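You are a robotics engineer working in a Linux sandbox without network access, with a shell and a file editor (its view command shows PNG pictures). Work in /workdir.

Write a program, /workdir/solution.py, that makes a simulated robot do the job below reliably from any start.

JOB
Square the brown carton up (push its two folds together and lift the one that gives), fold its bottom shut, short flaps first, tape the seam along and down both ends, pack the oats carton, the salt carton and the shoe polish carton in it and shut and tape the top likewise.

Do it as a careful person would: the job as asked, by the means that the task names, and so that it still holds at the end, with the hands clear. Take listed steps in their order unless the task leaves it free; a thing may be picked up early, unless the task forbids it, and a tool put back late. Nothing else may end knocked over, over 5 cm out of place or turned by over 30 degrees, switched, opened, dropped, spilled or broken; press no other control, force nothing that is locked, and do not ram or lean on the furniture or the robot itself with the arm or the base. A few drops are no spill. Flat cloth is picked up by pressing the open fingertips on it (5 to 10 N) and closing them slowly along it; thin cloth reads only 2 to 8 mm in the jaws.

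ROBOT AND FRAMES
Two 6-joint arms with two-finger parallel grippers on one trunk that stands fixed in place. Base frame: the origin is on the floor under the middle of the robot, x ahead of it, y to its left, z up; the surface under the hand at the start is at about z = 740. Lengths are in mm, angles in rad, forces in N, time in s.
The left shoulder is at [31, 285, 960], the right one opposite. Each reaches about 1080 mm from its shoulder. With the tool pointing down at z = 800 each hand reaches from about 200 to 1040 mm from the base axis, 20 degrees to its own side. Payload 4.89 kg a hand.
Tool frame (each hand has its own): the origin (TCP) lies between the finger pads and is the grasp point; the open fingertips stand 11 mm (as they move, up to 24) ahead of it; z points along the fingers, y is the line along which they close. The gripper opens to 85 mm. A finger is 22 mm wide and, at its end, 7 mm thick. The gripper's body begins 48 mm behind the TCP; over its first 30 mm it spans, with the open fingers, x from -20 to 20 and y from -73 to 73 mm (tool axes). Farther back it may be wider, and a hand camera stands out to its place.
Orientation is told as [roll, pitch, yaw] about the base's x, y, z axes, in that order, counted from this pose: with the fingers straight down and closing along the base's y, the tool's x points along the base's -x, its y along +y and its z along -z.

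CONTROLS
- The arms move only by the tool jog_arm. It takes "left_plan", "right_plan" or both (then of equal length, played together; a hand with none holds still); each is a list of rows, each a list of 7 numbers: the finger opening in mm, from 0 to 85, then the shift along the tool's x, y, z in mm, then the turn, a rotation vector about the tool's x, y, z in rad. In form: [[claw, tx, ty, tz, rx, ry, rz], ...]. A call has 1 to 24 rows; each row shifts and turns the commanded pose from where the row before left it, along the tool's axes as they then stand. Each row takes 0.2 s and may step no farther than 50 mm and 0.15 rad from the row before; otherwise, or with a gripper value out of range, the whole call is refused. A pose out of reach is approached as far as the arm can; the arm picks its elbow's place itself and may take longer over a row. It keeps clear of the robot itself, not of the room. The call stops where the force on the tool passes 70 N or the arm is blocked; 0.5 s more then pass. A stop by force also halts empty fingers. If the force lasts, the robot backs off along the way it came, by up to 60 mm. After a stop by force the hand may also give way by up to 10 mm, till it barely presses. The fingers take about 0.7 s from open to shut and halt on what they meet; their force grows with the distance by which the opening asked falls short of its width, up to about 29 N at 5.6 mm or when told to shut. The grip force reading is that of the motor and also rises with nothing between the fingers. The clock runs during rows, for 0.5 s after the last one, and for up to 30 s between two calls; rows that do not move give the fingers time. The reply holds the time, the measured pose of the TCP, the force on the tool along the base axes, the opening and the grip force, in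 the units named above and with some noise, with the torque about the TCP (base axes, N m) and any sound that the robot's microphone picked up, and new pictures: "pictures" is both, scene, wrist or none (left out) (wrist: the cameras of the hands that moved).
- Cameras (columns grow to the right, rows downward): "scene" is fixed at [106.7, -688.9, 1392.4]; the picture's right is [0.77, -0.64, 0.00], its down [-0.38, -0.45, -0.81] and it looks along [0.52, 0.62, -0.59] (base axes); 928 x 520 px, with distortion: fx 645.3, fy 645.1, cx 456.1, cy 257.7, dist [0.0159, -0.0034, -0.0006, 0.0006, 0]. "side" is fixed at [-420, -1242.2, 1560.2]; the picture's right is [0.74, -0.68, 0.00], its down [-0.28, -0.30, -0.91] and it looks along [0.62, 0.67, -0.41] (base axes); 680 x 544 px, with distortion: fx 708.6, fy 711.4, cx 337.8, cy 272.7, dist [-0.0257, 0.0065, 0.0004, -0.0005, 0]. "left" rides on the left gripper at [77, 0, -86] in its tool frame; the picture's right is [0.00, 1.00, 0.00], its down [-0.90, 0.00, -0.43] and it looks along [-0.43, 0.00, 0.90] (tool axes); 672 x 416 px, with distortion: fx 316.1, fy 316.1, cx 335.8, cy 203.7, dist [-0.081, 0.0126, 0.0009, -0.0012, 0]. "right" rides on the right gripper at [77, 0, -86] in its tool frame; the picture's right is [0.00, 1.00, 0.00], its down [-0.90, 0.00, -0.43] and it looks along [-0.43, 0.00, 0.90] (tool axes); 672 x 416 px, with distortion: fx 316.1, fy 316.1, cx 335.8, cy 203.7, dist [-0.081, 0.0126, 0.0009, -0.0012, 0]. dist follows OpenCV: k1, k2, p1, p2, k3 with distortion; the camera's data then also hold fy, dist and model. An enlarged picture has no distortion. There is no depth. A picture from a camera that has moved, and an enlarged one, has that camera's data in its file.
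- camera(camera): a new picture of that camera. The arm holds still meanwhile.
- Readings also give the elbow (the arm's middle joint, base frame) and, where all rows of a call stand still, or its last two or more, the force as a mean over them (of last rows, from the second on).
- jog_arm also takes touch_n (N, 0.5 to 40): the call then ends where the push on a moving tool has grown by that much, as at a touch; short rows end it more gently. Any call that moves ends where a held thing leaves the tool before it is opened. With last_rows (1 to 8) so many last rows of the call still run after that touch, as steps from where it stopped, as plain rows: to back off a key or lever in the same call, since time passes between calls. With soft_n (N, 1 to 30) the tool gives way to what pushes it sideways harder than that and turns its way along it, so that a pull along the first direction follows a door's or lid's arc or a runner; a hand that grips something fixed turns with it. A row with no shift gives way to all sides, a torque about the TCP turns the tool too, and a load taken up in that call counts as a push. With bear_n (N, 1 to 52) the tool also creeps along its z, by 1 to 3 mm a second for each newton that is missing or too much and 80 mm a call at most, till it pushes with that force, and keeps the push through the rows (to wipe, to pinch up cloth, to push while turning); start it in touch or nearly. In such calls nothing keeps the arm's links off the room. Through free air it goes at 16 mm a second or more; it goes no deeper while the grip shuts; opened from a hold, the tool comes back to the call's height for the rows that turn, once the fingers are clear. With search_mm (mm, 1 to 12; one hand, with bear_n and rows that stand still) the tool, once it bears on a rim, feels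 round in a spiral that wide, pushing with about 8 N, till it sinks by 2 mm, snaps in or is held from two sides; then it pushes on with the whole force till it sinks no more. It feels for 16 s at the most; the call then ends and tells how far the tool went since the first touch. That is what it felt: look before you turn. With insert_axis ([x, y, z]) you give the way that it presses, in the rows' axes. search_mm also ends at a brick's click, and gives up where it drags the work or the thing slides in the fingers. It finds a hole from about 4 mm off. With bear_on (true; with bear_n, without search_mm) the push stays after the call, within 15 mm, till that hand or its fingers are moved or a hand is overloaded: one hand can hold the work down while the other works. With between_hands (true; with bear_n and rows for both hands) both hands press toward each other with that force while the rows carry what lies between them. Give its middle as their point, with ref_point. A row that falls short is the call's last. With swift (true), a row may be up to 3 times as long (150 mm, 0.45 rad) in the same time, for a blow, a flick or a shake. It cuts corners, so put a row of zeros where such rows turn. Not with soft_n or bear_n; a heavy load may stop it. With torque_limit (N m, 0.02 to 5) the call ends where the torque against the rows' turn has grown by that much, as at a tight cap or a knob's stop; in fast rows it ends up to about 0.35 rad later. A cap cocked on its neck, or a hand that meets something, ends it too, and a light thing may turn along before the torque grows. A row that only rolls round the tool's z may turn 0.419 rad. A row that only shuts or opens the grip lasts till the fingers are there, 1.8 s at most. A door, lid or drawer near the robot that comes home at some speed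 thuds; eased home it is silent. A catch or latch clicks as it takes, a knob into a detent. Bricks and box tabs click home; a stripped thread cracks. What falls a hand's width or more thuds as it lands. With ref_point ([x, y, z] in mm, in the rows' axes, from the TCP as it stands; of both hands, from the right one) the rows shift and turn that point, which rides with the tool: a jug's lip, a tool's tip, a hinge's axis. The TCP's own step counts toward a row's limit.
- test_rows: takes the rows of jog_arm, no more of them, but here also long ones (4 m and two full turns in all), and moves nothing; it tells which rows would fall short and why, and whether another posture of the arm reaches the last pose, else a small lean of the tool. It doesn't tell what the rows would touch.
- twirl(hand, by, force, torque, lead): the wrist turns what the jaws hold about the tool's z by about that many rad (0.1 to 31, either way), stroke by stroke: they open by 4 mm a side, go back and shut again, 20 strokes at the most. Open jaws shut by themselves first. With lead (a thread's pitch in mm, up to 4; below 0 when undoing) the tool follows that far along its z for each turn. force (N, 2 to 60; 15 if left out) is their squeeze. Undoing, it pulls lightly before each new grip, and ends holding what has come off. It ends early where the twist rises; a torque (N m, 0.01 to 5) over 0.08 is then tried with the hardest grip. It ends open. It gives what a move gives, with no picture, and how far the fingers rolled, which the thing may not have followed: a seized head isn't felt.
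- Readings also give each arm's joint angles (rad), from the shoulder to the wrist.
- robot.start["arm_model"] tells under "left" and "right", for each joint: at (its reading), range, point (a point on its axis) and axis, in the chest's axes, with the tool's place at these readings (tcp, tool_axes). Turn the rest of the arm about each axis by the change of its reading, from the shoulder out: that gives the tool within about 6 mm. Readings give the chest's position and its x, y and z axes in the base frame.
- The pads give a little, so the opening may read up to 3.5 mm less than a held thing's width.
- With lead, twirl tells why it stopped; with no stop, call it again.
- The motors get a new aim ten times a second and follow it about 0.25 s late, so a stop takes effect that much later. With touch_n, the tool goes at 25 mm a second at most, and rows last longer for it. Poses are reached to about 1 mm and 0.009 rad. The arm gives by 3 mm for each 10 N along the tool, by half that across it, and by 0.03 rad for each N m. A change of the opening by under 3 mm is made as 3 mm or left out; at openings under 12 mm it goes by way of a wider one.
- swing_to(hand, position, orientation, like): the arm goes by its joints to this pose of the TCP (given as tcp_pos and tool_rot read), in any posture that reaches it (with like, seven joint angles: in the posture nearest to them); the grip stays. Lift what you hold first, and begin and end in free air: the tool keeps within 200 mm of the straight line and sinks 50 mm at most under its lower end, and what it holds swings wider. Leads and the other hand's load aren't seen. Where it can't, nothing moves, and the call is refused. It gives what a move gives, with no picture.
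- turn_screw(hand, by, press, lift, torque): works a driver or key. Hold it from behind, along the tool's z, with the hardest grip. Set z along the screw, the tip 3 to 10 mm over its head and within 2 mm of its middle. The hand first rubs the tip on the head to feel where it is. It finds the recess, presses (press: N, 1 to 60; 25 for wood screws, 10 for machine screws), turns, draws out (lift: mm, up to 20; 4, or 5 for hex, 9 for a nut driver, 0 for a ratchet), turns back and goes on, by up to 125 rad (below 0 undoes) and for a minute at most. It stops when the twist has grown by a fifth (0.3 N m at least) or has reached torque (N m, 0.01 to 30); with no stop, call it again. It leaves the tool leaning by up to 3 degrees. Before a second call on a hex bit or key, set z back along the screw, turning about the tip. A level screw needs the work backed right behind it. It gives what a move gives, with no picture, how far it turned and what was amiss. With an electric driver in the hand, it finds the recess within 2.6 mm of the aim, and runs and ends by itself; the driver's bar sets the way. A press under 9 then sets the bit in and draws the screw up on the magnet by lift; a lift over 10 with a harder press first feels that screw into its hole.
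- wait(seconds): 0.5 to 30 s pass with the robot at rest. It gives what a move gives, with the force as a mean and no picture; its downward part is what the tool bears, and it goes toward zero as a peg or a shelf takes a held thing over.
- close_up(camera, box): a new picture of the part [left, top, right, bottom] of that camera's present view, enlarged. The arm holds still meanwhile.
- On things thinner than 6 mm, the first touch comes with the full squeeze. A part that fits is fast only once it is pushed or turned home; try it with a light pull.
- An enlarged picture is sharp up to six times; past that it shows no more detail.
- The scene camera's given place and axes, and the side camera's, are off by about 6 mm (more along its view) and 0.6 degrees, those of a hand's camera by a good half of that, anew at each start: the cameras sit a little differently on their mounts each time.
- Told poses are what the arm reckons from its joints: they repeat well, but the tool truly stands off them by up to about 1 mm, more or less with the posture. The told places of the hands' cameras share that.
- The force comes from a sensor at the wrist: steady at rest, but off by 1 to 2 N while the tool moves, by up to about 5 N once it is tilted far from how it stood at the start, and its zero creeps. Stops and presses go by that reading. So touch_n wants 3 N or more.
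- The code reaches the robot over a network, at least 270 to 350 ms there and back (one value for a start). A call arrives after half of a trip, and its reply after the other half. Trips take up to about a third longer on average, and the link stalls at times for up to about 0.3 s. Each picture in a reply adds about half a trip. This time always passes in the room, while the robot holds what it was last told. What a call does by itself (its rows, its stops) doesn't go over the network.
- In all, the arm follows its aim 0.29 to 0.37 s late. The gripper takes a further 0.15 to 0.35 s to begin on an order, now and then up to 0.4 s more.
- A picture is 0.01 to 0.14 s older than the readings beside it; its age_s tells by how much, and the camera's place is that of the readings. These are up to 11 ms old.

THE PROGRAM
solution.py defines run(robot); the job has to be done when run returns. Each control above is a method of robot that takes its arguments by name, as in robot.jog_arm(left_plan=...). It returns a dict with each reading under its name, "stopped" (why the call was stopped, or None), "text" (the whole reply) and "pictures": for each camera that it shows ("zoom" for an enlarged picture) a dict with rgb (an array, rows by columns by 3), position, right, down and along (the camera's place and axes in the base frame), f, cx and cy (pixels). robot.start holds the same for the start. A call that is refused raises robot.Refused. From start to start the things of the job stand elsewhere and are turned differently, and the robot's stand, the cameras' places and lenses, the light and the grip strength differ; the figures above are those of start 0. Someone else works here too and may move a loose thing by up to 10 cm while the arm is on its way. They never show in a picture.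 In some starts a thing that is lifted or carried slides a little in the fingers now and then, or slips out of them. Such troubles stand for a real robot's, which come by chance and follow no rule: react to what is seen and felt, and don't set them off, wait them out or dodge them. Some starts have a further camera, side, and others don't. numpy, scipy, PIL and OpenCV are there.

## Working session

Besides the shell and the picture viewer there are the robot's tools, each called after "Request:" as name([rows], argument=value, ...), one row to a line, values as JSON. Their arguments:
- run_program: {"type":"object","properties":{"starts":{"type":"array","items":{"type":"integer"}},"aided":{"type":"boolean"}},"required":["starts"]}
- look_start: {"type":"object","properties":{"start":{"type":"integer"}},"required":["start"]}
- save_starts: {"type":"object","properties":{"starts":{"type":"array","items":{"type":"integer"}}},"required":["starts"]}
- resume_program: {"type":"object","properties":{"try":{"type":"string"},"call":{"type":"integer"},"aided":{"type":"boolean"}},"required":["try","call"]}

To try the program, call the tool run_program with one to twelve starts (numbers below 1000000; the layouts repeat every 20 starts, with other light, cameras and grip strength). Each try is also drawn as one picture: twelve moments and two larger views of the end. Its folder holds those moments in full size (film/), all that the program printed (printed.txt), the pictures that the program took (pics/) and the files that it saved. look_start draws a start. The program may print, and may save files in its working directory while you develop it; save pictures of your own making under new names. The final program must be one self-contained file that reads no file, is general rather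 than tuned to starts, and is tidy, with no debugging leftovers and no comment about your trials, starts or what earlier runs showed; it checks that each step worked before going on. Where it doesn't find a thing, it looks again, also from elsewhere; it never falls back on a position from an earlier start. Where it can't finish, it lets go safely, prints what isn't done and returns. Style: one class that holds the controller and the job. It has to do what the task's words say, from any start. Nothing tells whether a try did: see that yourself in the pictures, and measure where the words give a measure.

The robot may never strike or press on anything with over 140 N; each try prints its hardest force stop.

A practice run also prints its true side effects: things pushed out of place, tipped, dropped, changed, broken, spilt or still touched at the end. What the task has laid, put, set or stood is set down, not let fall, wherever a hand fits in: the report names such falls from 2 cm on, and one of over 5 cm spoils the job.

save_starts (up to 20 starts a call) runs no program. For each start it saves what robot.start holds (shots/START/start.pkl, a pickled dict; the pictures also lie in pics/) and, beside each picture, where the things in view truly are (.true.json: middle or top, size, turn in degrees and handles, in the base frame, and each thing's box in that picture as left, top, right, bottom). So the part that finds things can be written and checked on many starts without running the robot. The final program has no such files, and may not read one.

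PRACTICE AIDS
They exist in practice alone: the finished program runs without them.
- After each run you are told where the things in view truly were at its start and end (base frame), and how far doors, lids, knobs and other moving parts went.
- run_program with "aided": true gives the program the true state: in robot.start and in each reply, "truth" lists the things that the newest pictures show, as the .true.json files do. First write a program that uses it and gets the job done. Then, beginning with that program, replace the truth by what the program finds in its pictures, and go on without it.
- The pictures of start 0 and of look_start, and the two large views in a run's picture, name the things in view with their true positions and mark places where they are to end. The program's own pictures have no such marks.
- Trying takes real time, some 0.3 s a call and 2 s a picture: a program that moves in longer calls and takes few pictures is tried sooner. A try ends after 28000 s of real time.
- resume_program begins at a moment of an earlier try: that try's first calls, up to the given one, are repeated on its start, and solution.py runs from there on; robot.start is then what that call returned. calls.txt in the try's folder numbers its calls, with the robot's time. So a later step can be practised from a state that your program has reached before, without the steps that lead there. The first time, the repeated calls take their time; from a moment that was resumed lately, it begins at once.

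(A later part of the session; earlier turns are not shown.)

```bash
cd /workdir && wc -l src/*.py dev.py t.py && cat mk.sh last.sh t.py dev.py
```

```text
  147 src/a_head.py
  132 src/b_move.py
  308 src/c_see.py
  168 src/d_square.py
   79 src/e_flaps.py
  125 src/f_tape.py
   52 src/g_pack.py
   53 dev.py
    2 t.py
 1066 total
#!/bin/bash
cat src/*.py "$@" > solution.py
#!/bin/bash
d=$(ls -d runs/* | tail -1); echo $d; cat $d/printed.txt | cut -c1-230; [ -n "$1" ] && tail -n +$1 $d/moves.txt | head -${2:-100} | cut -c1-200
RESUME='/workdir/runs/027_start1/state9.pkl'; TRUTH=True
STEPS=['square','stand_bottom_up','fold_flaps']

import pickle
TRUTH=False
np.set_printoptions(precision=1,suppress=True,linewidth=220)
def tsum(r):
    t=r.get('truth') or []
    if isinstance(t,dict): t=t['things']
    T={x['name']:x for x in t}; o=''
    P=lambda n:np.array(T['brown carton'+n]['centre'],float)
    for a,b in((' left wall',' right wall'),('',' back wall')):
        if 'brown carton'+a in T and 'brown carton'+b in T: o+='c%s '%((P(a)+P(b))/2); break
    if 'brown carton' in T: o+='y%s t%s '%(T['brown carton']['yaw'],T['brown carton']['tilt'])
    for n in sorted(T):
        if n.startswith('brown carton ') and 'now' in T[n] and abs(T[n]['now'])>1.5: o+=''.join(x[0] for x in n.split()[2:4])+'=%.0f '%T[n]['now']
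    return o,T
class Spy:
    """robot wrapper: counts calls, logs moves to a file"""
    def __init__(s,r): s.r=r; s.start=r.start; s.n=0; s.f=open('moves.txt','w'); s.truth={}
    def __getattr__(s,k):
        def f(**a):
            o=getattr(s.r,k)(**a); s.n+=1; s.last=o
            import inspect; st=[x.function for x in inspect.stack()[1:6] if x.function not in('move','flanking','run','<listcomp>','<dictcomp>','work')]
            t='%d %s %s'%(s.n,k[:3],'<'.join(st[:2]))
            if k=='jog_arm':
                for h in HANDS:
                    if h+'_plan' in a: t+=' | %s%s F%s g%.0f'%(h[0],np.array(o[h+'_tcp_pos']).round().astype(int),np.array(o[h+'_ft_force']),o[h+'_finger_gap'])
                if o['stopped']: t+=' STOP '+o['stopped'].split(':',1)[-1][:24]
                if TRUTH: t+=' '+tsum(o)[0]
                t+=''.join(' %s=%s'%(x,o[x]) for x in o if 'sound' in x or 'hear' in x)
            else: x,T=tsum(o); s.truth.update(T); t+=' '+x
            s.f.write(t+'\n'); s.f.flush(); return o
        return f
class Dev(CartonPacker):
    def view(s,h):
        r=s.robot.camera(camera=h); s.shots.append((h,r['pictures'][h],{k:v for k,v in s.reading.items() if k not in('pictures','truth')},r.get('truth'),s.robot.n))
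        return s.read_picture(h,r['pictures'][h])
    def fit(s,*a):
        r=CartonPacker.fit(s,*a); s.met=r[1]; return r
    def see_carton(s,*a,**k):
        CartonPacker.see_carton(s,*a,**k); c=s.carton
        print('  see',s.robot.n,c['stance'],c['middle'],'y%.1f sh%.0f'%(c['yaw'],c['shear']),c['flaps'],'met %.2f'%s.met,'|',tsum({'truth':list(s.robot.truth.values())})[0])
KEEP=lambda p:{k:v for k,v in p.__dict__.items() if k not in('robot','reading','shots')}
def run(robot):
    p=Dev(Spy(robot)); p.shots=[]
    if RESUME:
        p.__dict__.update(pickle.load(open(RESUME,'rb'))); p.robot.n=p.n
    try:
        for i,name in enumerate(STEPS):
            name(p) if callable(name) else getattr(p,name)()
            p.n=p.robot.n; print(getattr(name,'__name__',name),'done at call',p.n); pickle.dump(KEEP(p),open('state%d.pkl'%p.n,'wb'))
    except RuntimeError as e:
        import traceback; print('FAILED',p.robot.n,e,[x.name for x in traceback.extract_tb(e.__traceback__)][1:])
    finally: pickle.dump(p.shots,open('shots.pkl','wb'))
```

```bash
cd /workdir && cat src/a_head.py src/b_move.py
```

```text
"""Square a flat carton up, tape its bottom, pack three goods in it and tape its top.

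Lengths are in mm, forces in N and angles in degrees unless a name says otherwise.
A pose is (position, axes) or (position, axes, finger opening).
The carton's axes: u along its length towards the right hand, v across it, z up.
"""
import cv2
import numpy as np
from scipy.optimize import least_squares
from scipy.spatial.transform import Rotation

X, Y, Z = np.eye(3)
HANDS = ("left", "right")
DOWN = np.diag([-1.0, 1.0, -1.0])

# The carton: half sizes over the walls, and each flap's hinge (out from and over the middle).
HALF_LENGTH, HALF_WIDTH, HALF_HEIGHT = 123.7, 88.3, 50.5
LONG_WALL, SHORT_WALL, FLAP = 240.0, 170.0, 86.0
SHORT_HINGE, LONG_HINGE = (122.0, 46.0), (86.5, 50.5)
SHUT, FLOOR = 52.5, 8.5
HALF_FLAT = (LONG_WALL + SHORT_WALL) / 2
SEAM_YAW = -45.0

# The tape gun in its own axes: x from the handle to the roller, z along the roll's axle.
GUN_LYING = 29.0
GUN_GRIP = np.array([38.0, 0.0, 2.0])
GUN_HELD = np.array([[1.0, 0.0, 1.0], [0.0, -2 ** 0.5, 0.0], [1.0, 0.0, -1.0]]) / 2 ** 0.5
GUN_ROLL = np.array([127.0, 27.0, 0.0])
GUN_ROLLER = np.array([231.0, -33.0, 0.0])

# What a pixel shows.
HIDDEN, OTHER, TABLE, CARD, RED, AMBER, PINK, WHITE, DARK = range(9)

# Each good's size and the pixel kinds of its faces.
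GOODS = {
    "salt": ((95.0, 52.0, 36.0), (PINK,)),
    "oats": ((130.0, 55.0, 40.0), (WHITE,)),
    "shoe polish": ((75.0, 52.0, 30.0), (DARK, OTHER)),
}

# Top views of the table: corner, cells along x and y, and a cell's size.
MAP_CORNER, MAP_CELLS, CELL = np.array([250.0, -900.0]), (280, 470), 3.0


def unit(vector):
    return np.asarray(vector, float) / np.linalg.norm(vector)


def turn(axis, degrees):
    return Rotation.from_rotvec(unit(axis) * np.radians(degrees)).as_matrix()


def cos(degrees):
    return np.cos(np.radians(degrees))


def sin(degrees):
    return np.sin(np.radians(degrees))


def heading(yaw):
    return np.array([cos(yaw), sin(yaw), 0.0])


def wrap(degrees, middle=0.0, period=360.0):
    return (degrees - middle + period / 2) % period - period / 2 + middle


def leaning(camera_side, lean=0.0):
    """Tool axes with the fingers down and the wrist leaning towards the camera's side."""
    x = cos(lean) * camera_side - sin(lean) * Z
    z = -sin(lean) * camera_side - cos(lean) * Z
    return np.column_stack([x, np.cross(z, x), z])


def tip_reach(gap):
    """How far the fingertips stand ahead of the TCP."""
    return np.sqrt(57.0 ** 2 - (gap / 2 - 5) ** 2) - 33.0


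def tip_at(point, axes, gap, x=0.0, y=0.0, back=0.0):
    """The pose that brings a point of the fingers, given from their tips, to a place."""
    return point - axes @ np.array([x, y, tip_reach(gap) - back]), axes, gap


def shifted(pose, shift):
    return (pose[0] + shift, *pose[1:])


def looking(place, target):
    """The pose that puts a hand's camera at a place, with the target clear above the fingers."""
    away = place - target
    slant = np.degrees(np.arctan2(np.hypot(*away[:2]), away[2]))
    axes = leaning(unit(away * [1, 1, 0]), slant - 15.0)
    return place - axes @ np.array([77.0, 0.0, -86.0]), axes, 85.0


def box_faces(low, high):
    """The six faces of a box between two corners."""
    corners = np.array([[x, y, z] for x in (low[0], high[0]) for y in (low[1], high[1])
                        for z in (low[2], high[2])], float)
    return corners[[[0, 1, 3, 2], [4, 5, 7, 6], [0, 1, 5, 4], [2, 3, 7, 6], [0, 2, 6, 4], [1, 3, 7, 5]]]


def flat_faces():
    """The upper layer of the flat carton, from its middle on the table."""
    faces = []
    for length, near, far in ((207.0, -50.5, 50.5), (203.0, -137.2, -50.5), (203.0, 50.5, 137.2)):
        faces.append([[-length, near, 2.0], [length, near, 9.0], [length, far, 9.0], [-length, far, 2.0]])
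    return np.array(faces)


def carton_faces(upper, lower):
    """Walls and flaps of the squared carton about its middle; flap angles go +u, -u, +v, -v."""
    faces = []
    for out, angle in zip((X, -X, Y, -Y), upper):
        along = np.cross(Z, out)
        short = out[0] != 0
        depth, half = (HALF_LENGTH, HALF_WIDTH) if short else (HALF_WIDTH, HALF_LENGTH)
        height = (SHORT_HINGE if short else LONG_HINGE)[1]
        strips = [(out * depth - HALF_HEIGHT * Z, out * depth + HALF_HEIGHT * Z, half - 1.5)]
        for up, fold in ((Z, angle), (-Z, lower)):
            hinge = out * (depth - 1.0) + height * up
            strips.append((hinge, hinge + FLAP * (cos(fold) * up - sin(fold) * out), half - 5.0))
        for start, end, width in strips:
            faces.append([start - width * along, start + width * along,
                          end + width * along, end - width * along])
    return np.array(faces)


def gun_faces():
    """The gun's red parts, handle and hub, in its own axes."""
    rim = [GUN_ROLL + 36.0 * heading(yaw) + 23.0 * Z for yaw in range(0, 400, 20)]
    hub = [[GUN_ROLL + 23.0 * Z, *rim[i:i + 3]] for i in range(0, 18, 2)]
    return np.concatenate([box_faces((-62, -10.5, -11.5), (67, 10.5, 11.5)), hub])


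def placed(faces, x, y, z, yaw):
    return faces @ turn(Z, yaw).T + np.array([x, y, z])


def patch(half_x, half_y, middle=(0.0, 0.0)):
    """Points about 10 mm apart that cover a rectangle."""
    xs, ys = (np.linspace(-half, half, int(half / 5) + 2) for half in (half_x, half_y))
    return np.array([[middle[0] + x, middle[1] + y, 0.0] for x in xs for y in ys])


class CartonPacker:
    """Controller and job."""

    def __init__(self, robot):
        self.robot = robot
        self.reading = robot.start
        self.aim = {hand: self.pose(hand) for hand in HANDS}
        self.gap = {hand: 85.0 for hand in HANDS}
        self.held = {hand: None for hand in HANDS}
        self.mount = {hand: np.zeros(6) for hand in HANDS}
        self.green = {}
        self.table = 740.0
        chest = np.array(robot.start["chest position"], float)
        self.shoulder = {hand: chest + robot.start["arm_model"][hand]["point"][0] for hand in HANDS}

    # ------------------------------------------------------------------ moving

    def pose(self, hand):
        axes = Rotation.from_euler("xyz", self.reading[hand + "_tool_rot"]).as_matrix() @ DOWN
        return np.array(self.reading[hand + "_tcp_pos"], float), axes

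    def force(self, hand):
        return np.array(self.reading[hand + "_ft_force"], float)

    def split(self, paths, step):
        """Cut the hands' way points into an equal number of short steps."""
        steps = {hand: [] for hand in paths}
        last = {hand: (*self.aim[hand], self.gap[hand]) for hand in paths}
        for index in range(max(map(len, paths.values()))):
            legs, count = {}, 1
            for hand, path in paths.items():
                goal = (*path[min(index, len(path) - 1)], last[hand][2])[:3]
                shift = goal[0] - last[hand][0]
                spin = Rotation.from_matrix(last[hand][1].T @ goal[1]).as_rotvec()
                count = max(count, int(np.ceil(max(np.linalg.norm(shift) / step, np.linalg.norm(spin) / 0.14))))
                legs[hand] = goal, shift, spin
            for hand, (goal, shift, spin) in legs.items():
                position, axes, _ = last[hand]
                for part in np.arange(1, count + 1) / count:
                    steps[hand].append((position + part * shift,
                                        axes @ Rotation.from_rotvec(part * spin).as_matrix(), goal[2]))
                last[hand] = goal
        return steps

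    def rows(self, hand, steps):
        rows = []
        for position, axes, gap in steps:
            before, was = self.aim[hand]
            spin = Rotation.from_matrix(was.T @ axes).as_rotvec()
            rows.append([float(value) for value in (gap, *(was.T @ (position - before)), *spin)])
            self.aim[hand], self.gap[hand] = (position, axes), float(gap)
        return rows

    def move(self, left=None, right=None, step=40.0, touch=None, loaded=False):
        """Move through way points; True if a touch of that many newtons ended the move.

        A loaded move keeps the aim, and so the push; any other takes the reached pose as the aim.
        """
        paths = {hand: path if isinstance(path, list) else [path]
                 for hand, path in zip(HANDS, (left, right)) if path is not None}
        options = {} if touch is None else {"touch_n": touch}
        restarts = 0
        while all(paths.values()):
            steps = self.split(paths, step)
            plans = {hand + "_plan": self.rows(hand, path[:24]) for hand, path in steps.items()}
            self.reading = self.robot.jog_arm(**plans, **options)
            stop, done = self.reading["stopped"], 24
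            if stop:
                self.aim = {hand: self.pose(hand) for hand in HANDS}
                if "left the tool" not in stop:
                    if touch is None:
                        raise RuntimeError("an arm was stopped: " + stop)
                    return True
                restarts += 1
                if restarts > 3 or any(self.held.values()):
                    raise RuntimeError("a held thing left the fingers")
                done = int(np.argmin(sum(
                    np.array([self.distance(pose, self.aim[hand]) for pose in path[:24]])
                    for hand, path in steps.items())))
            elif not loaded:
                missed = max(self.distance(self.pose(hand), self.aim[hand]) for hand in steps)
                self.aim.update({hand: self.pose(hand) for hand in steps})
                if missed > 25.0:
                    raise RuntimeError("a pose is out of reach")
            paths = {hand: path[done:] for hand, path in steps.items()}
        return False

    @staticmethod
    def distance(first, second):
        angle = Rotation.from_matrix(first[1].T @ second[1]).magnitude()
        return np.linalg.norm(first[0] - second[0]) + 150.0 * angle

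    def stretch(self, hand, pose):
        """The distance from the shoulder to the forearm's end in a pose, and the way the arm points."""
        wrist = pose[0] - 242.0 * pose[1][:, 2] - self.shoulder[hand]
        aside = np.arcsin(min(133.0 / np.hypot(*wrist[:2]), 1.0)) * (1 if hand == "left" else -1)
        way = heading(np.degrees(np.arctan2(wrist[1], wrist[0]) + aside))
        end = wrist - 100.0 * unit(np.cross(pose[1][:, 2], np.cross(Z, way)))
        return np.hypot(end @ way, end[2]), way

    def within_reach(self, hand, pose):
        """A pose in free air, moved level as far as it takes for the arm to reach it with ease."""
        for _ in range(3):
            stretch, way = self.stretch(hand, pose)
            pose = shifted(pose, (np.clip(stretch, 230.0, 800.0) - stretch) * way)
        return pose

    def flight(self, hand, goal, height):
        """Way points up, across and down to a pose, turning the way that the wrist can go."""
        ends = []
        for position, axes in (self.aim[hand], goal[:2]):
            hinge = np.cross(-Z, axes[:, 2])
            lean = hinge * np.arccos(np.clip(-axes[2, 2], -1, 1)) / max(np.linalg.norm(hinge), 1e-9)
            side = -Rotation.from_rotvec(-lean).apply(axes[:, 0])
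            yaw = wrap(np.degrees(np.arctan2(side[1], side[0])), -25.0)
            ends.append(np.r_[position[:2], max(position[2], height), lean, yaw])
        path = [(ends[0][:3], self.aim[hand][1])]
        for state in np.linspace(*ends, 5)[1:]:
            axes = Rotation.from_rotvec(state[3:6]).as_matrix() @ turn(Z, state[6]) @ DOWN
            path.append((state[:3], axes, *goal[2:]))
        return [self.within_reach(hand, pose) for pose in path] + [goal]

    def travel(self, left=None, right=None, clear=330.0):
        """Take the hands to poses, crossing at least so high over the table."""
        self.move(**{hand: self.flight(hand, goal, self.table + clear)
                     for hand, goal in zip(HANDS, (left, right)) if goal is not None}, step=48.0)

    def grip(self, hand, gap):
        """Open or shut the fingers and return the opening that they reach."""
        self.move(**{hand: (*self.aim[hand], gap)}, loaded=True)
        return self.reading[hand + "_finger_gap"]
```

```bash
cd /workdir && cat src/c_see.py
```

```text
    # ------------------------------------------------------------------ seeing

    def view(self, hand):
        return self.read_picture(hand, self.robot.camera(camera=hand)["pictures"][hand])

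    def read_picture(self, hand, picture):
        """A hand camera's picture with its geometry and the kind of each pixel."""
        view = {
            "hand": hand,
            "place": np.array(picture["position"], float),
            "axes": np.array([picture[key] for key in ("right", "down", "along")], float),
            "focal": np.array([picture["f"], picture.get("fy", picture["f"])]),
            "centre": np.array([picture["cx"], picture["cy"]]),
            "lens": picture.get("dist", (0.0,) * 5),
        }
        colour = np.log(cv2.GaussianBlur(np.float32(picture["rgb"]), (0, 0), 0.7) + 4.0)
        light = colour[..., 1]
        tone = np.dstack([colour[..., 0] - light, colour[..., 2] - light, light])
        greenish = tone[(tone[..., 0] < -0.15) & (tone[..., 1] < 0.02) & (light > 3.8)]
        if len(greenish) > 0.04 * light.size or hand not in self.green:
            self.green[hand] = np.median(greenish, axis=0)
        red, blue, light = np.moveaxis(tone - self.green[hand], 2, 0)
        kinds = np.full(light.shape, OTHER, np.uint8)
        kinds[light > 0.15] = WHITE
        kinds[light < -0.55] = DARK
        green = np.uint8((red < 0.13) & (red + blue < 0.14) & (blue > -0.17) & (light > -0.9))
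        kinds[cv2.morphologyEx(green, cv2.MORPH_OPEN, np.ones((5, 5), np.uint8)) > 0] = TABLE
        kinds[(red > 0.24) & (blue < -0.08) & (light > -1.2)] = CARD
        kinds[(red > 0.36) & (blue > 0.12)] = PINK
        kinds[(red > 0.4) & (blue < -0.48)] = AMBER
        kinds[(red > 0.72) & (blue > -0.25) & (blue < 0.25 * red)] = RED
        position, axes = self.pose(hand)
        inner = self.reading[hand + "_finger_gap"] / 2
        tip = tip_reach(2 * inner)
        for side in (1, -1):
            finger = [[x * half, side * y, z] for x in (1, -1) for half, y, z in (
                (14, inner - 3, tip + 3), (14, inner + 11, tip + 3), (22, inner + 26, tip - 40),
                (22, inner - 12, tip - 45), (22, 78, -55), (22, 0, -62))]
            hull = cv2.convexHull(np.int32(self.project(view, position + finger @ axes.T)))
            cv2.fillConvexPoly(kinds, hull, HIDDEN)
        view["kinds"] = kinds
        return view

    def project(self, view, points):
        """Pixels of points in the base frame."""
        mount = self.mount[view["hand"]]
        axes = Rotation.from_rotvec(np.radians(mount[3:])).as_matrix() @ view["axes"]
        local = (points - view["place"]) @ axes.T + mount[:3]
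        x, y = np.moveaxis(np.clip(local[..., :2] / np.maximum(local[..., 2:], 1.0), -4, 4), -1, 0)
        k1, k2, p1, p2, _ = view["lens"]
        square = np.minimum(x * x + y * y, 2.5)
        gain = 1 + k1 * square + k2 * square ** 2
        bent = np.stack([x * gain + 2 * p1 * x * y + p2 * (square + 2 * x * x),
                         y * gain + 2 * p2 * x * y + p1 * (square + 2 * y * y)], axis=-1)
        return bent * view["focal"] + view["centre"]

    def kinds_at(self, view, points):
        column, row = np.moveaxis(np.rint(self.project(view, points)).astype(int), -1, 0)
        rows, columns = view["kinds"].shape
        seen = (column >= 0) & (column < columns) & (row >= 0) & (row < rows)
        return np.where(seen, view["kinds"][np.clip(row, 0, rows - 1), np.clip(column, 0, columns - 1)], HIDDEN)

    def grid(self, height):
        cells = np.moveaxis(np.indices(MAP_CELLS), 0, -1) * CELL + MAP_CORNER
        return np.dstack([cells, np.full(MAP_CELLS, self.table + height)])

    def top_views(self, views, height):
        """What each view shows on the map's cells at a height over the table."""
        grid = self.grid(height)
        return np.array([self.kinds_at(view, grid) for view in views])

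    @staticmethod
    def share(tops, kinds):
        return np.isin(tops, kinds).sum(axis=0) / np.maximum((tops != HIDDEN).sum(axis=0), 1)

    @staticmethod
    def edge_points(faces):
        parts = np.linspace(0.08, 0.92, 8)[:, None]
        return (faces[:, :, None] + parts * (np.roll(faces, -1, axis=1) - faces)[:, :, None]).reshape(-1, 3)

    def match_outline(self, view, faces, sides, reach):
        """Pair the points on a model's outline with the nearest edges across it in a view."""
        points = self.edge_points(faces)
        pixels = self.project(view, points)
        along = np.repeat(np.diff(pixels.reshape(-1, 8, 2)[:, ::7], axis=1)[:, 0], 8, axis=0)
        length = np.linalg.norm(along, axis=1)
        normals = along[:, ::-1] * [1, -1] / np.maximum(length, 1e-6)[:, None]
        shape = np.zeros(view["kinds"].shape, np.float32)
        for polygon in pixels.reshape(len(faces), -1, 2):
            corners = np.int32(np.round(cv2.convexHull(np.float32(polygon)) * 8))
            cv2.fillConvexPoly(shape, corners, 1.0, shift=3)

        def across(image, offsets):
            at = np.float32(pixels[:, None] + offsets[:, None] * normals[:, None])
            return cv2.remap(image, at[..., 0], at[..., 1], cv2.INTER_LINEAR)

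        cover = across(shape, np.array([-2.5, 2.5]))
        normals *= np.sign(cover[:, 0] - cover[:, 1])[:, None]
        outline = (abs(cover[:, 0] - cover[:, 1]) > 0.9) & (length > 4)
        outline &= across(np.float32(view["kinds"] != HIDDEN), np.array([-4.0, 4.0])).min(axis=1) > 0.9
        offsets = np.arange(-reach - 3, reach + 3.1, 0.5)
        profile = across(sides, offsets)
        steps = cv2.filter2D(profile, -1, np.float32([[1] * 6 + [0] + [-1] * 6]) / 12)[:, 6:-6]
        best = np.argmax(steps - 0.15 * abs(offsets[6:-6]) / reach, axis=1)
        found = np.flatnonzero(outline & (steps[np.arange(len(best)), best] > 0.62))
        edges = pixels[found] + offsets[6:-6][best[found], None] * normals[found]
        return found, normals[found], edges, int(outline.sum())

    def fit(self, views, model, guess, spread, inside, outside, reaches=(12, 8, 5, 3)):
        """Fit a model's outline to the views; gives its values and the share of it that was met."""
        sides = [np.float32(np.isin(view["kinds"], inside)) - np.isin(view["kinds"], outside) for view in views]
        values = guess = np.array(guess, float)

        def misses(values):
            points = self.edge_points(model(values))
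            return [((self.project(view, points[found]) - edges) * normals).sum(axis=1)
                    for view, (found, normals, edges, _) in zip(views, matches)]

        def cost(values):
            softened = np.concatenate(misses(values)) / scale
            return np.r_[np.sign(softened) * np.sqrt(np.log1p(softened ** 2)), 0.7 * (values - guess) / spread]

        for reach in reaches:
            faces, scale = model(values), max(1.0, reach / 4)
            matches = [self.match_outline(view, faces, image, reach) for view, image in zip(views, sides)]
            values = values + least_squares(lambda change: cost(values + change), np.zeros(len(guess)),
                                            x_scale=spread, max_nfev=12).x
        met = sum((abs(miss) < 2.0).sum() for miss in misses(values))
        return values, met / max(sum(match[3] for match in matches), 30)

    @staticmethod
    def best_matches(layers, yaws, count):
        """Places (x, y, yaw) where patterns of points lie best on maps; layers are (map, points, weight)."""
        scores = []
        for yaw in yaws:
            score = 0.0
            for image, points, weight in layers:
                cells = np.rint(points @ turn(Z, yaw).T / CELL).astype(int)
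                half = abs(cells).max()
                kernel = np.zeros((2 * half + 1,) * 2, np.float32)
                np.add.at(kernel, (cells[:, 0] + half, cells[:, 1] + half), weight / len(points))
                score = score + cv2.filter2D(np.float32(image), -1, kernel, borderType=cv2.BORDER_CONSTANT)
            scores.append(score)
        scores, places = np.array(scores), []
        for _ in range(count):
            index, row, column = np.unravel_index(np.argmax(scores), scores.shape)
            places.append(np.r_[MAP_CORNER + CELL * np.array([row, column]), yaws[index]])
            scores[:, max(row - 12, 0):row + 13, max(column - 12, 0):column + 13] = -np.inf
        return places

    @staticmethod
    def border(half_x, half_y):
        points = patch(half_x, half_y)
        return points[(abs(points[:, :2]) > [half_x - 1, half_y - 1]).any(axis=1)]

    def guess_flat(self, views):
        card = self.share(self.top_views(views, 7.0), (CARD,))
        layers = [(card, patch(200, 131), 1.0), (card, self.border(214, 145), -0.5)]
        return self.best_matches(layers, np.arange(-180.0, 0.0, 4.0), 1)[0]

    def find_flat(self, views, calibrate=False):
        """Middle and yaw of the flat carton; it can also serve to true up the cameras' mounts."""
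        def model(values):
            if calibrate:
                self.mount = {"left": values[3:9], "right": values[9:]}
            return placed(flat_faces(), values[0], values[1], self.table, values[2])

        spread = [15.0, 15.0, 5.0] + calibrate * 2 * [2.5, 2.5, 3.0, 0.3, 0.3, 0.3]
        guess = np.r_[self.guess_flat(views), self.mount["left"], self.mount["right"]][:len(spread)]
        values, met = self.fit(views, model, guess, spread, (CARD,), (TABLE, OTHER, WHITE, PINK))
        model(values)
        return values[:3] if met > 0.6 else None

    def find_good(self, views, name, near=None):
        """Middle and yaw of a good that lies on the table."""
        size, colours = GOODS[name]
        half = np.array(size) / 2
        tops = self.top_views(views, size[2])
        table = np.minimum(2 * self.share(tops, (TABLE,)), 1.0)
        colour = self.share(tops, colours)
        if near is not None:
            colour = colour - 3.0 * (np.linalg.norm(self.grid(0.0)[..., :2] - near[:2], axis=2) > 160)
        layers = [(colour, patch(*half[:2] - 3), 0.4), (table, patch(*half[:2] - 3), -1.0),
                  (table, self.border(*half[:2] + 9), 1.0)]
        faces = box_faces(-half, half)

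        def model(values):
            return placed(faces, values[0], values[1], self.table + half[2], values[2])

        best, best_score = None, 0.0
        for guess in self.best_matches(layers, np.arange(0.0, 180.0, 10.0), 3):
            values, met = self.fit(views, model, guess, [10.0, 10.0, 10.0],
                                   (OTHER, CARD, PINK, WHITE, DARK, AMBER, RED), (TABLE,), (8, 5, 3))
            top = placed(patch(*half[:2] - 4), values[0], values[1], self.table + size[2], values[2])
            seen = np.array([self.kinds_at(view, top) for view in views]).ravel()
            coloured = self.share(seen, colours)
            if met > 0.55 and coloured > 0.25 and met + coloured > best_score:
                best, best_score = values, met + coloured
        return best

    def find_gun(self, views):
        """Handle's middle and yaw of the tape gun that lies on the table."""
        tops = self.top_views(views, GUN_LYING + 22.0)
        red, amber = self.share(tops, (RED,)), self.share(tops, (AMBER,))
        ring = np.array([GUN_ROLL + 44.0 * heading(yaw) for yaw in range(0, 360, 10)])
        layers = [(red, patch(58, 5), 1.0), (red, patch(20, 20, GUN_ROLL), 1.0), (amber, ring, 1.0)]
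        guess = self.best_matches(layers, np.arange(-180.0, 180.0, 6.0), 1)[0]
        values, met = self.fit(
            views, lambda values: placed(gun_faces(), values[0], values[1], self.table + GUN_LYING, values[2]),
            guess, [10.0, 10.0, 5.0], (RED, PINK), (TABLE, CARD, AMBER), (8, 5, 3))
        return values if met > 0.45 else None

    def find_carton(self, views, guess, flaps, flap_spread):
        """The squared carton near a guess of it, with its shear and its upper flaps' angles."""
        def model(values):
            x, y, yaw, shear = values[:4]
            faces = carton_faces(values[4:], 90.0 if guess["stance"] == "upright" else 0.0)
            faces = faces @ np.array([[1, 0, 0], [cos(shear), sin(shear), 0], [0, 0, 1]])
            if guess["stance"] == "lying":
                return placed(faces @ turn(X, 90).T, x, y, self.table + HALF_WIDTH * sin(shear), yaw)
            return placed(faces, x, y, guess["middle"][2], yaw)

        spread = [20.0, 20.0, 6.0, 10.0 if guess["stance"] == "lying" else 2.0, *flap_spread]
        best, best_met = None, 0.0
        for offset in [np.zeros(3)] + [70.0 * heading(yaw) for yaw in range(0, 360, 60)]:
            start = [*(guess["middle"] + offset)[:2], guess["yaw"], guess["shear"], *flaps]
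            values, met = self.fit(views, model, start, spread, (CARD, AMBER),
                                   (TABLE, OTHER, WHITE, PINK, DARK), (30, 18, 10, 6, 3))
            if met > best_met:
                best, best_met = values, met
            if met > 0.75:
                break
        if best_met < 0.55:
            return None
        middle = np.r_[best[:2], guess["middle"][2]]
        return dict(guess, middle=middle, yaw=best[2], shear=best[3], flaps=best[4:])

    def look(self, **poses):
        self.travel(**{hand: self.within_reach(hand, pose) for hand, pose in poses.items()})
        return [self.view(hand) for hand in poses]

    def search(self, what, find, target, hands=HANDS, out=330.0, over=400.0):
        """Look at a place from one side after another until the thing is found."""
        views = []
        for bearing, farther in ((135.0, 1.0), (90.0, 1.0), (170.0, 1.25)):
            places = {"left": heading(bearing), "right": heading(-bearing)}
            views = views[-2:] + self.look(**{
                hand: looking(target + out * places[hand] + farther * over * Z, target) for hand in hands})
            found = find(views)
            if found is not None:
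                return found
        raise RuntimeError(f"the {what} was not found")

    def see_carton(self, flaps=(0.0,) * 4, flap_spread=(6.0,) * 4, hands=HANDS):
        self.carton = self.search("carton", lambda views: self.find_carton(views, self.carton, flaps, flap_spread),
                                  self.carton["middle"] + 10.0 * Z, hands)

    def survey(self):
        """Find the carton, the goods, the gun and the free part of the table."""
        def over(x, y, to_y):
            return looking(np.array([x, y, self.table + 540.0]), np.array([x, to_y, self.table]))

        views = self.look(left=over(620.0, 60.0, -130.0), right=over(620.0, -400.0, -250.0))
        x, y, _ = self.guess_flat(views)
        views += self.look(left=over(620.0, y + 520.0, y + 360.0), right=over(620.0, y - 560.0, y - 400.0))
        for bearing in (135.0, 165.0, 100.0):
            middle = np.array([x, y, self.table])
            views += self.look(**{hand: looking(middle + 330.0 * heading(side * bearing) + 460.0 * Z, middle)
                                  for hand, side in zip(HANDS, (1, -1))})
            self.flat = self.find_flat(views, calibrate=True)
            self.goods = {name: self.find_good(views, name) for name in GOODS}
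            self.gun = self.find_gun(views)
            if all(found is not None for found in (self.flat, self.gun, *self.goods.values())):
                return self.map_table(views)
        raise RuntimeError("the carton, the tape gun or one of the goods was not found")

    def cells(self, points):
        cells = np.rint((points[..., :2] - MAP_CORNER) / CELL).astype(int)
        return tuple(np.moveaxis(np.clip(cells, 0, np.array(MAP_CELLS) - 1), -1, 0))

    def footprint(self, points, place, margin):
        mask = np.zeros(MAP_CELLS, np.uint8)
        mask[self.cells(placed(points, place[0], place[1], 0.0, place[2]))] = 1
        return cv2.distanceTransform(1 - mask, cv2.DIST_L2, 5) * CELL <= margin

    def map_table(self, views):
        """Note the table's near edge, and for each cell the distance to any thing and to a tall one."""
        free = self.share(self.top_views(views, 0.0), (TABLE,)) > 0.3
        free |= self.footprint(patch(207, 137), self.flat, 9.0)
        free = cv2.morphologyEx(np.uint8(free), cv2.MORPH_OPEN, np.ones((3, 3), np.uint8)) > 0
        column = self.cells(self.flat)[1]
        first = int(np.median(np.argmax(free[:, max(column - 110, 0):column + 110], axis=0)))
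        self.near_edge = MAP_CORNER[0] + CELL * first
        free[:first + 4] = True
        gun = np.concatenate([patch(65, 12), patch(55, 55, GUN_ROLL), patch(30, 22, (215, -22))])
        things = [(gun, self.gun)] + [(patch(*np.array(GOODS[name][0][:2]) / 2 - 4), place)
                                      for name, place in self.goods.items()]
        low = np.any([self.footprint(points, place, 7.0) for points, place in things], axis=0)
        beside = np.any([self.footprint(points, place, 40.0) for points, place in things], axis=0)
        tall = cv2.morphologyEx(np.uint8(~free & ~beside), cv2.MORPH_OPEN, np.ones((7, 7), np.uint8)) > 0
        self.room, self.headroom = (cv2.distanceTransform(np.uint8(~taken), cv2.DIST_L2, 5) * CELL
                                    for taken in (low | tall, tall))

    def crowding(self, room, points, place, wanted):
        """By how much points about a place (x, y, yaw) lack the wanted room, summed over them."""
        spots = placed(points, place[0], place[1], 0.0, place[2])
        return np.maximum(wanted - room[self.cells(spots)], 0.0).sum()
```

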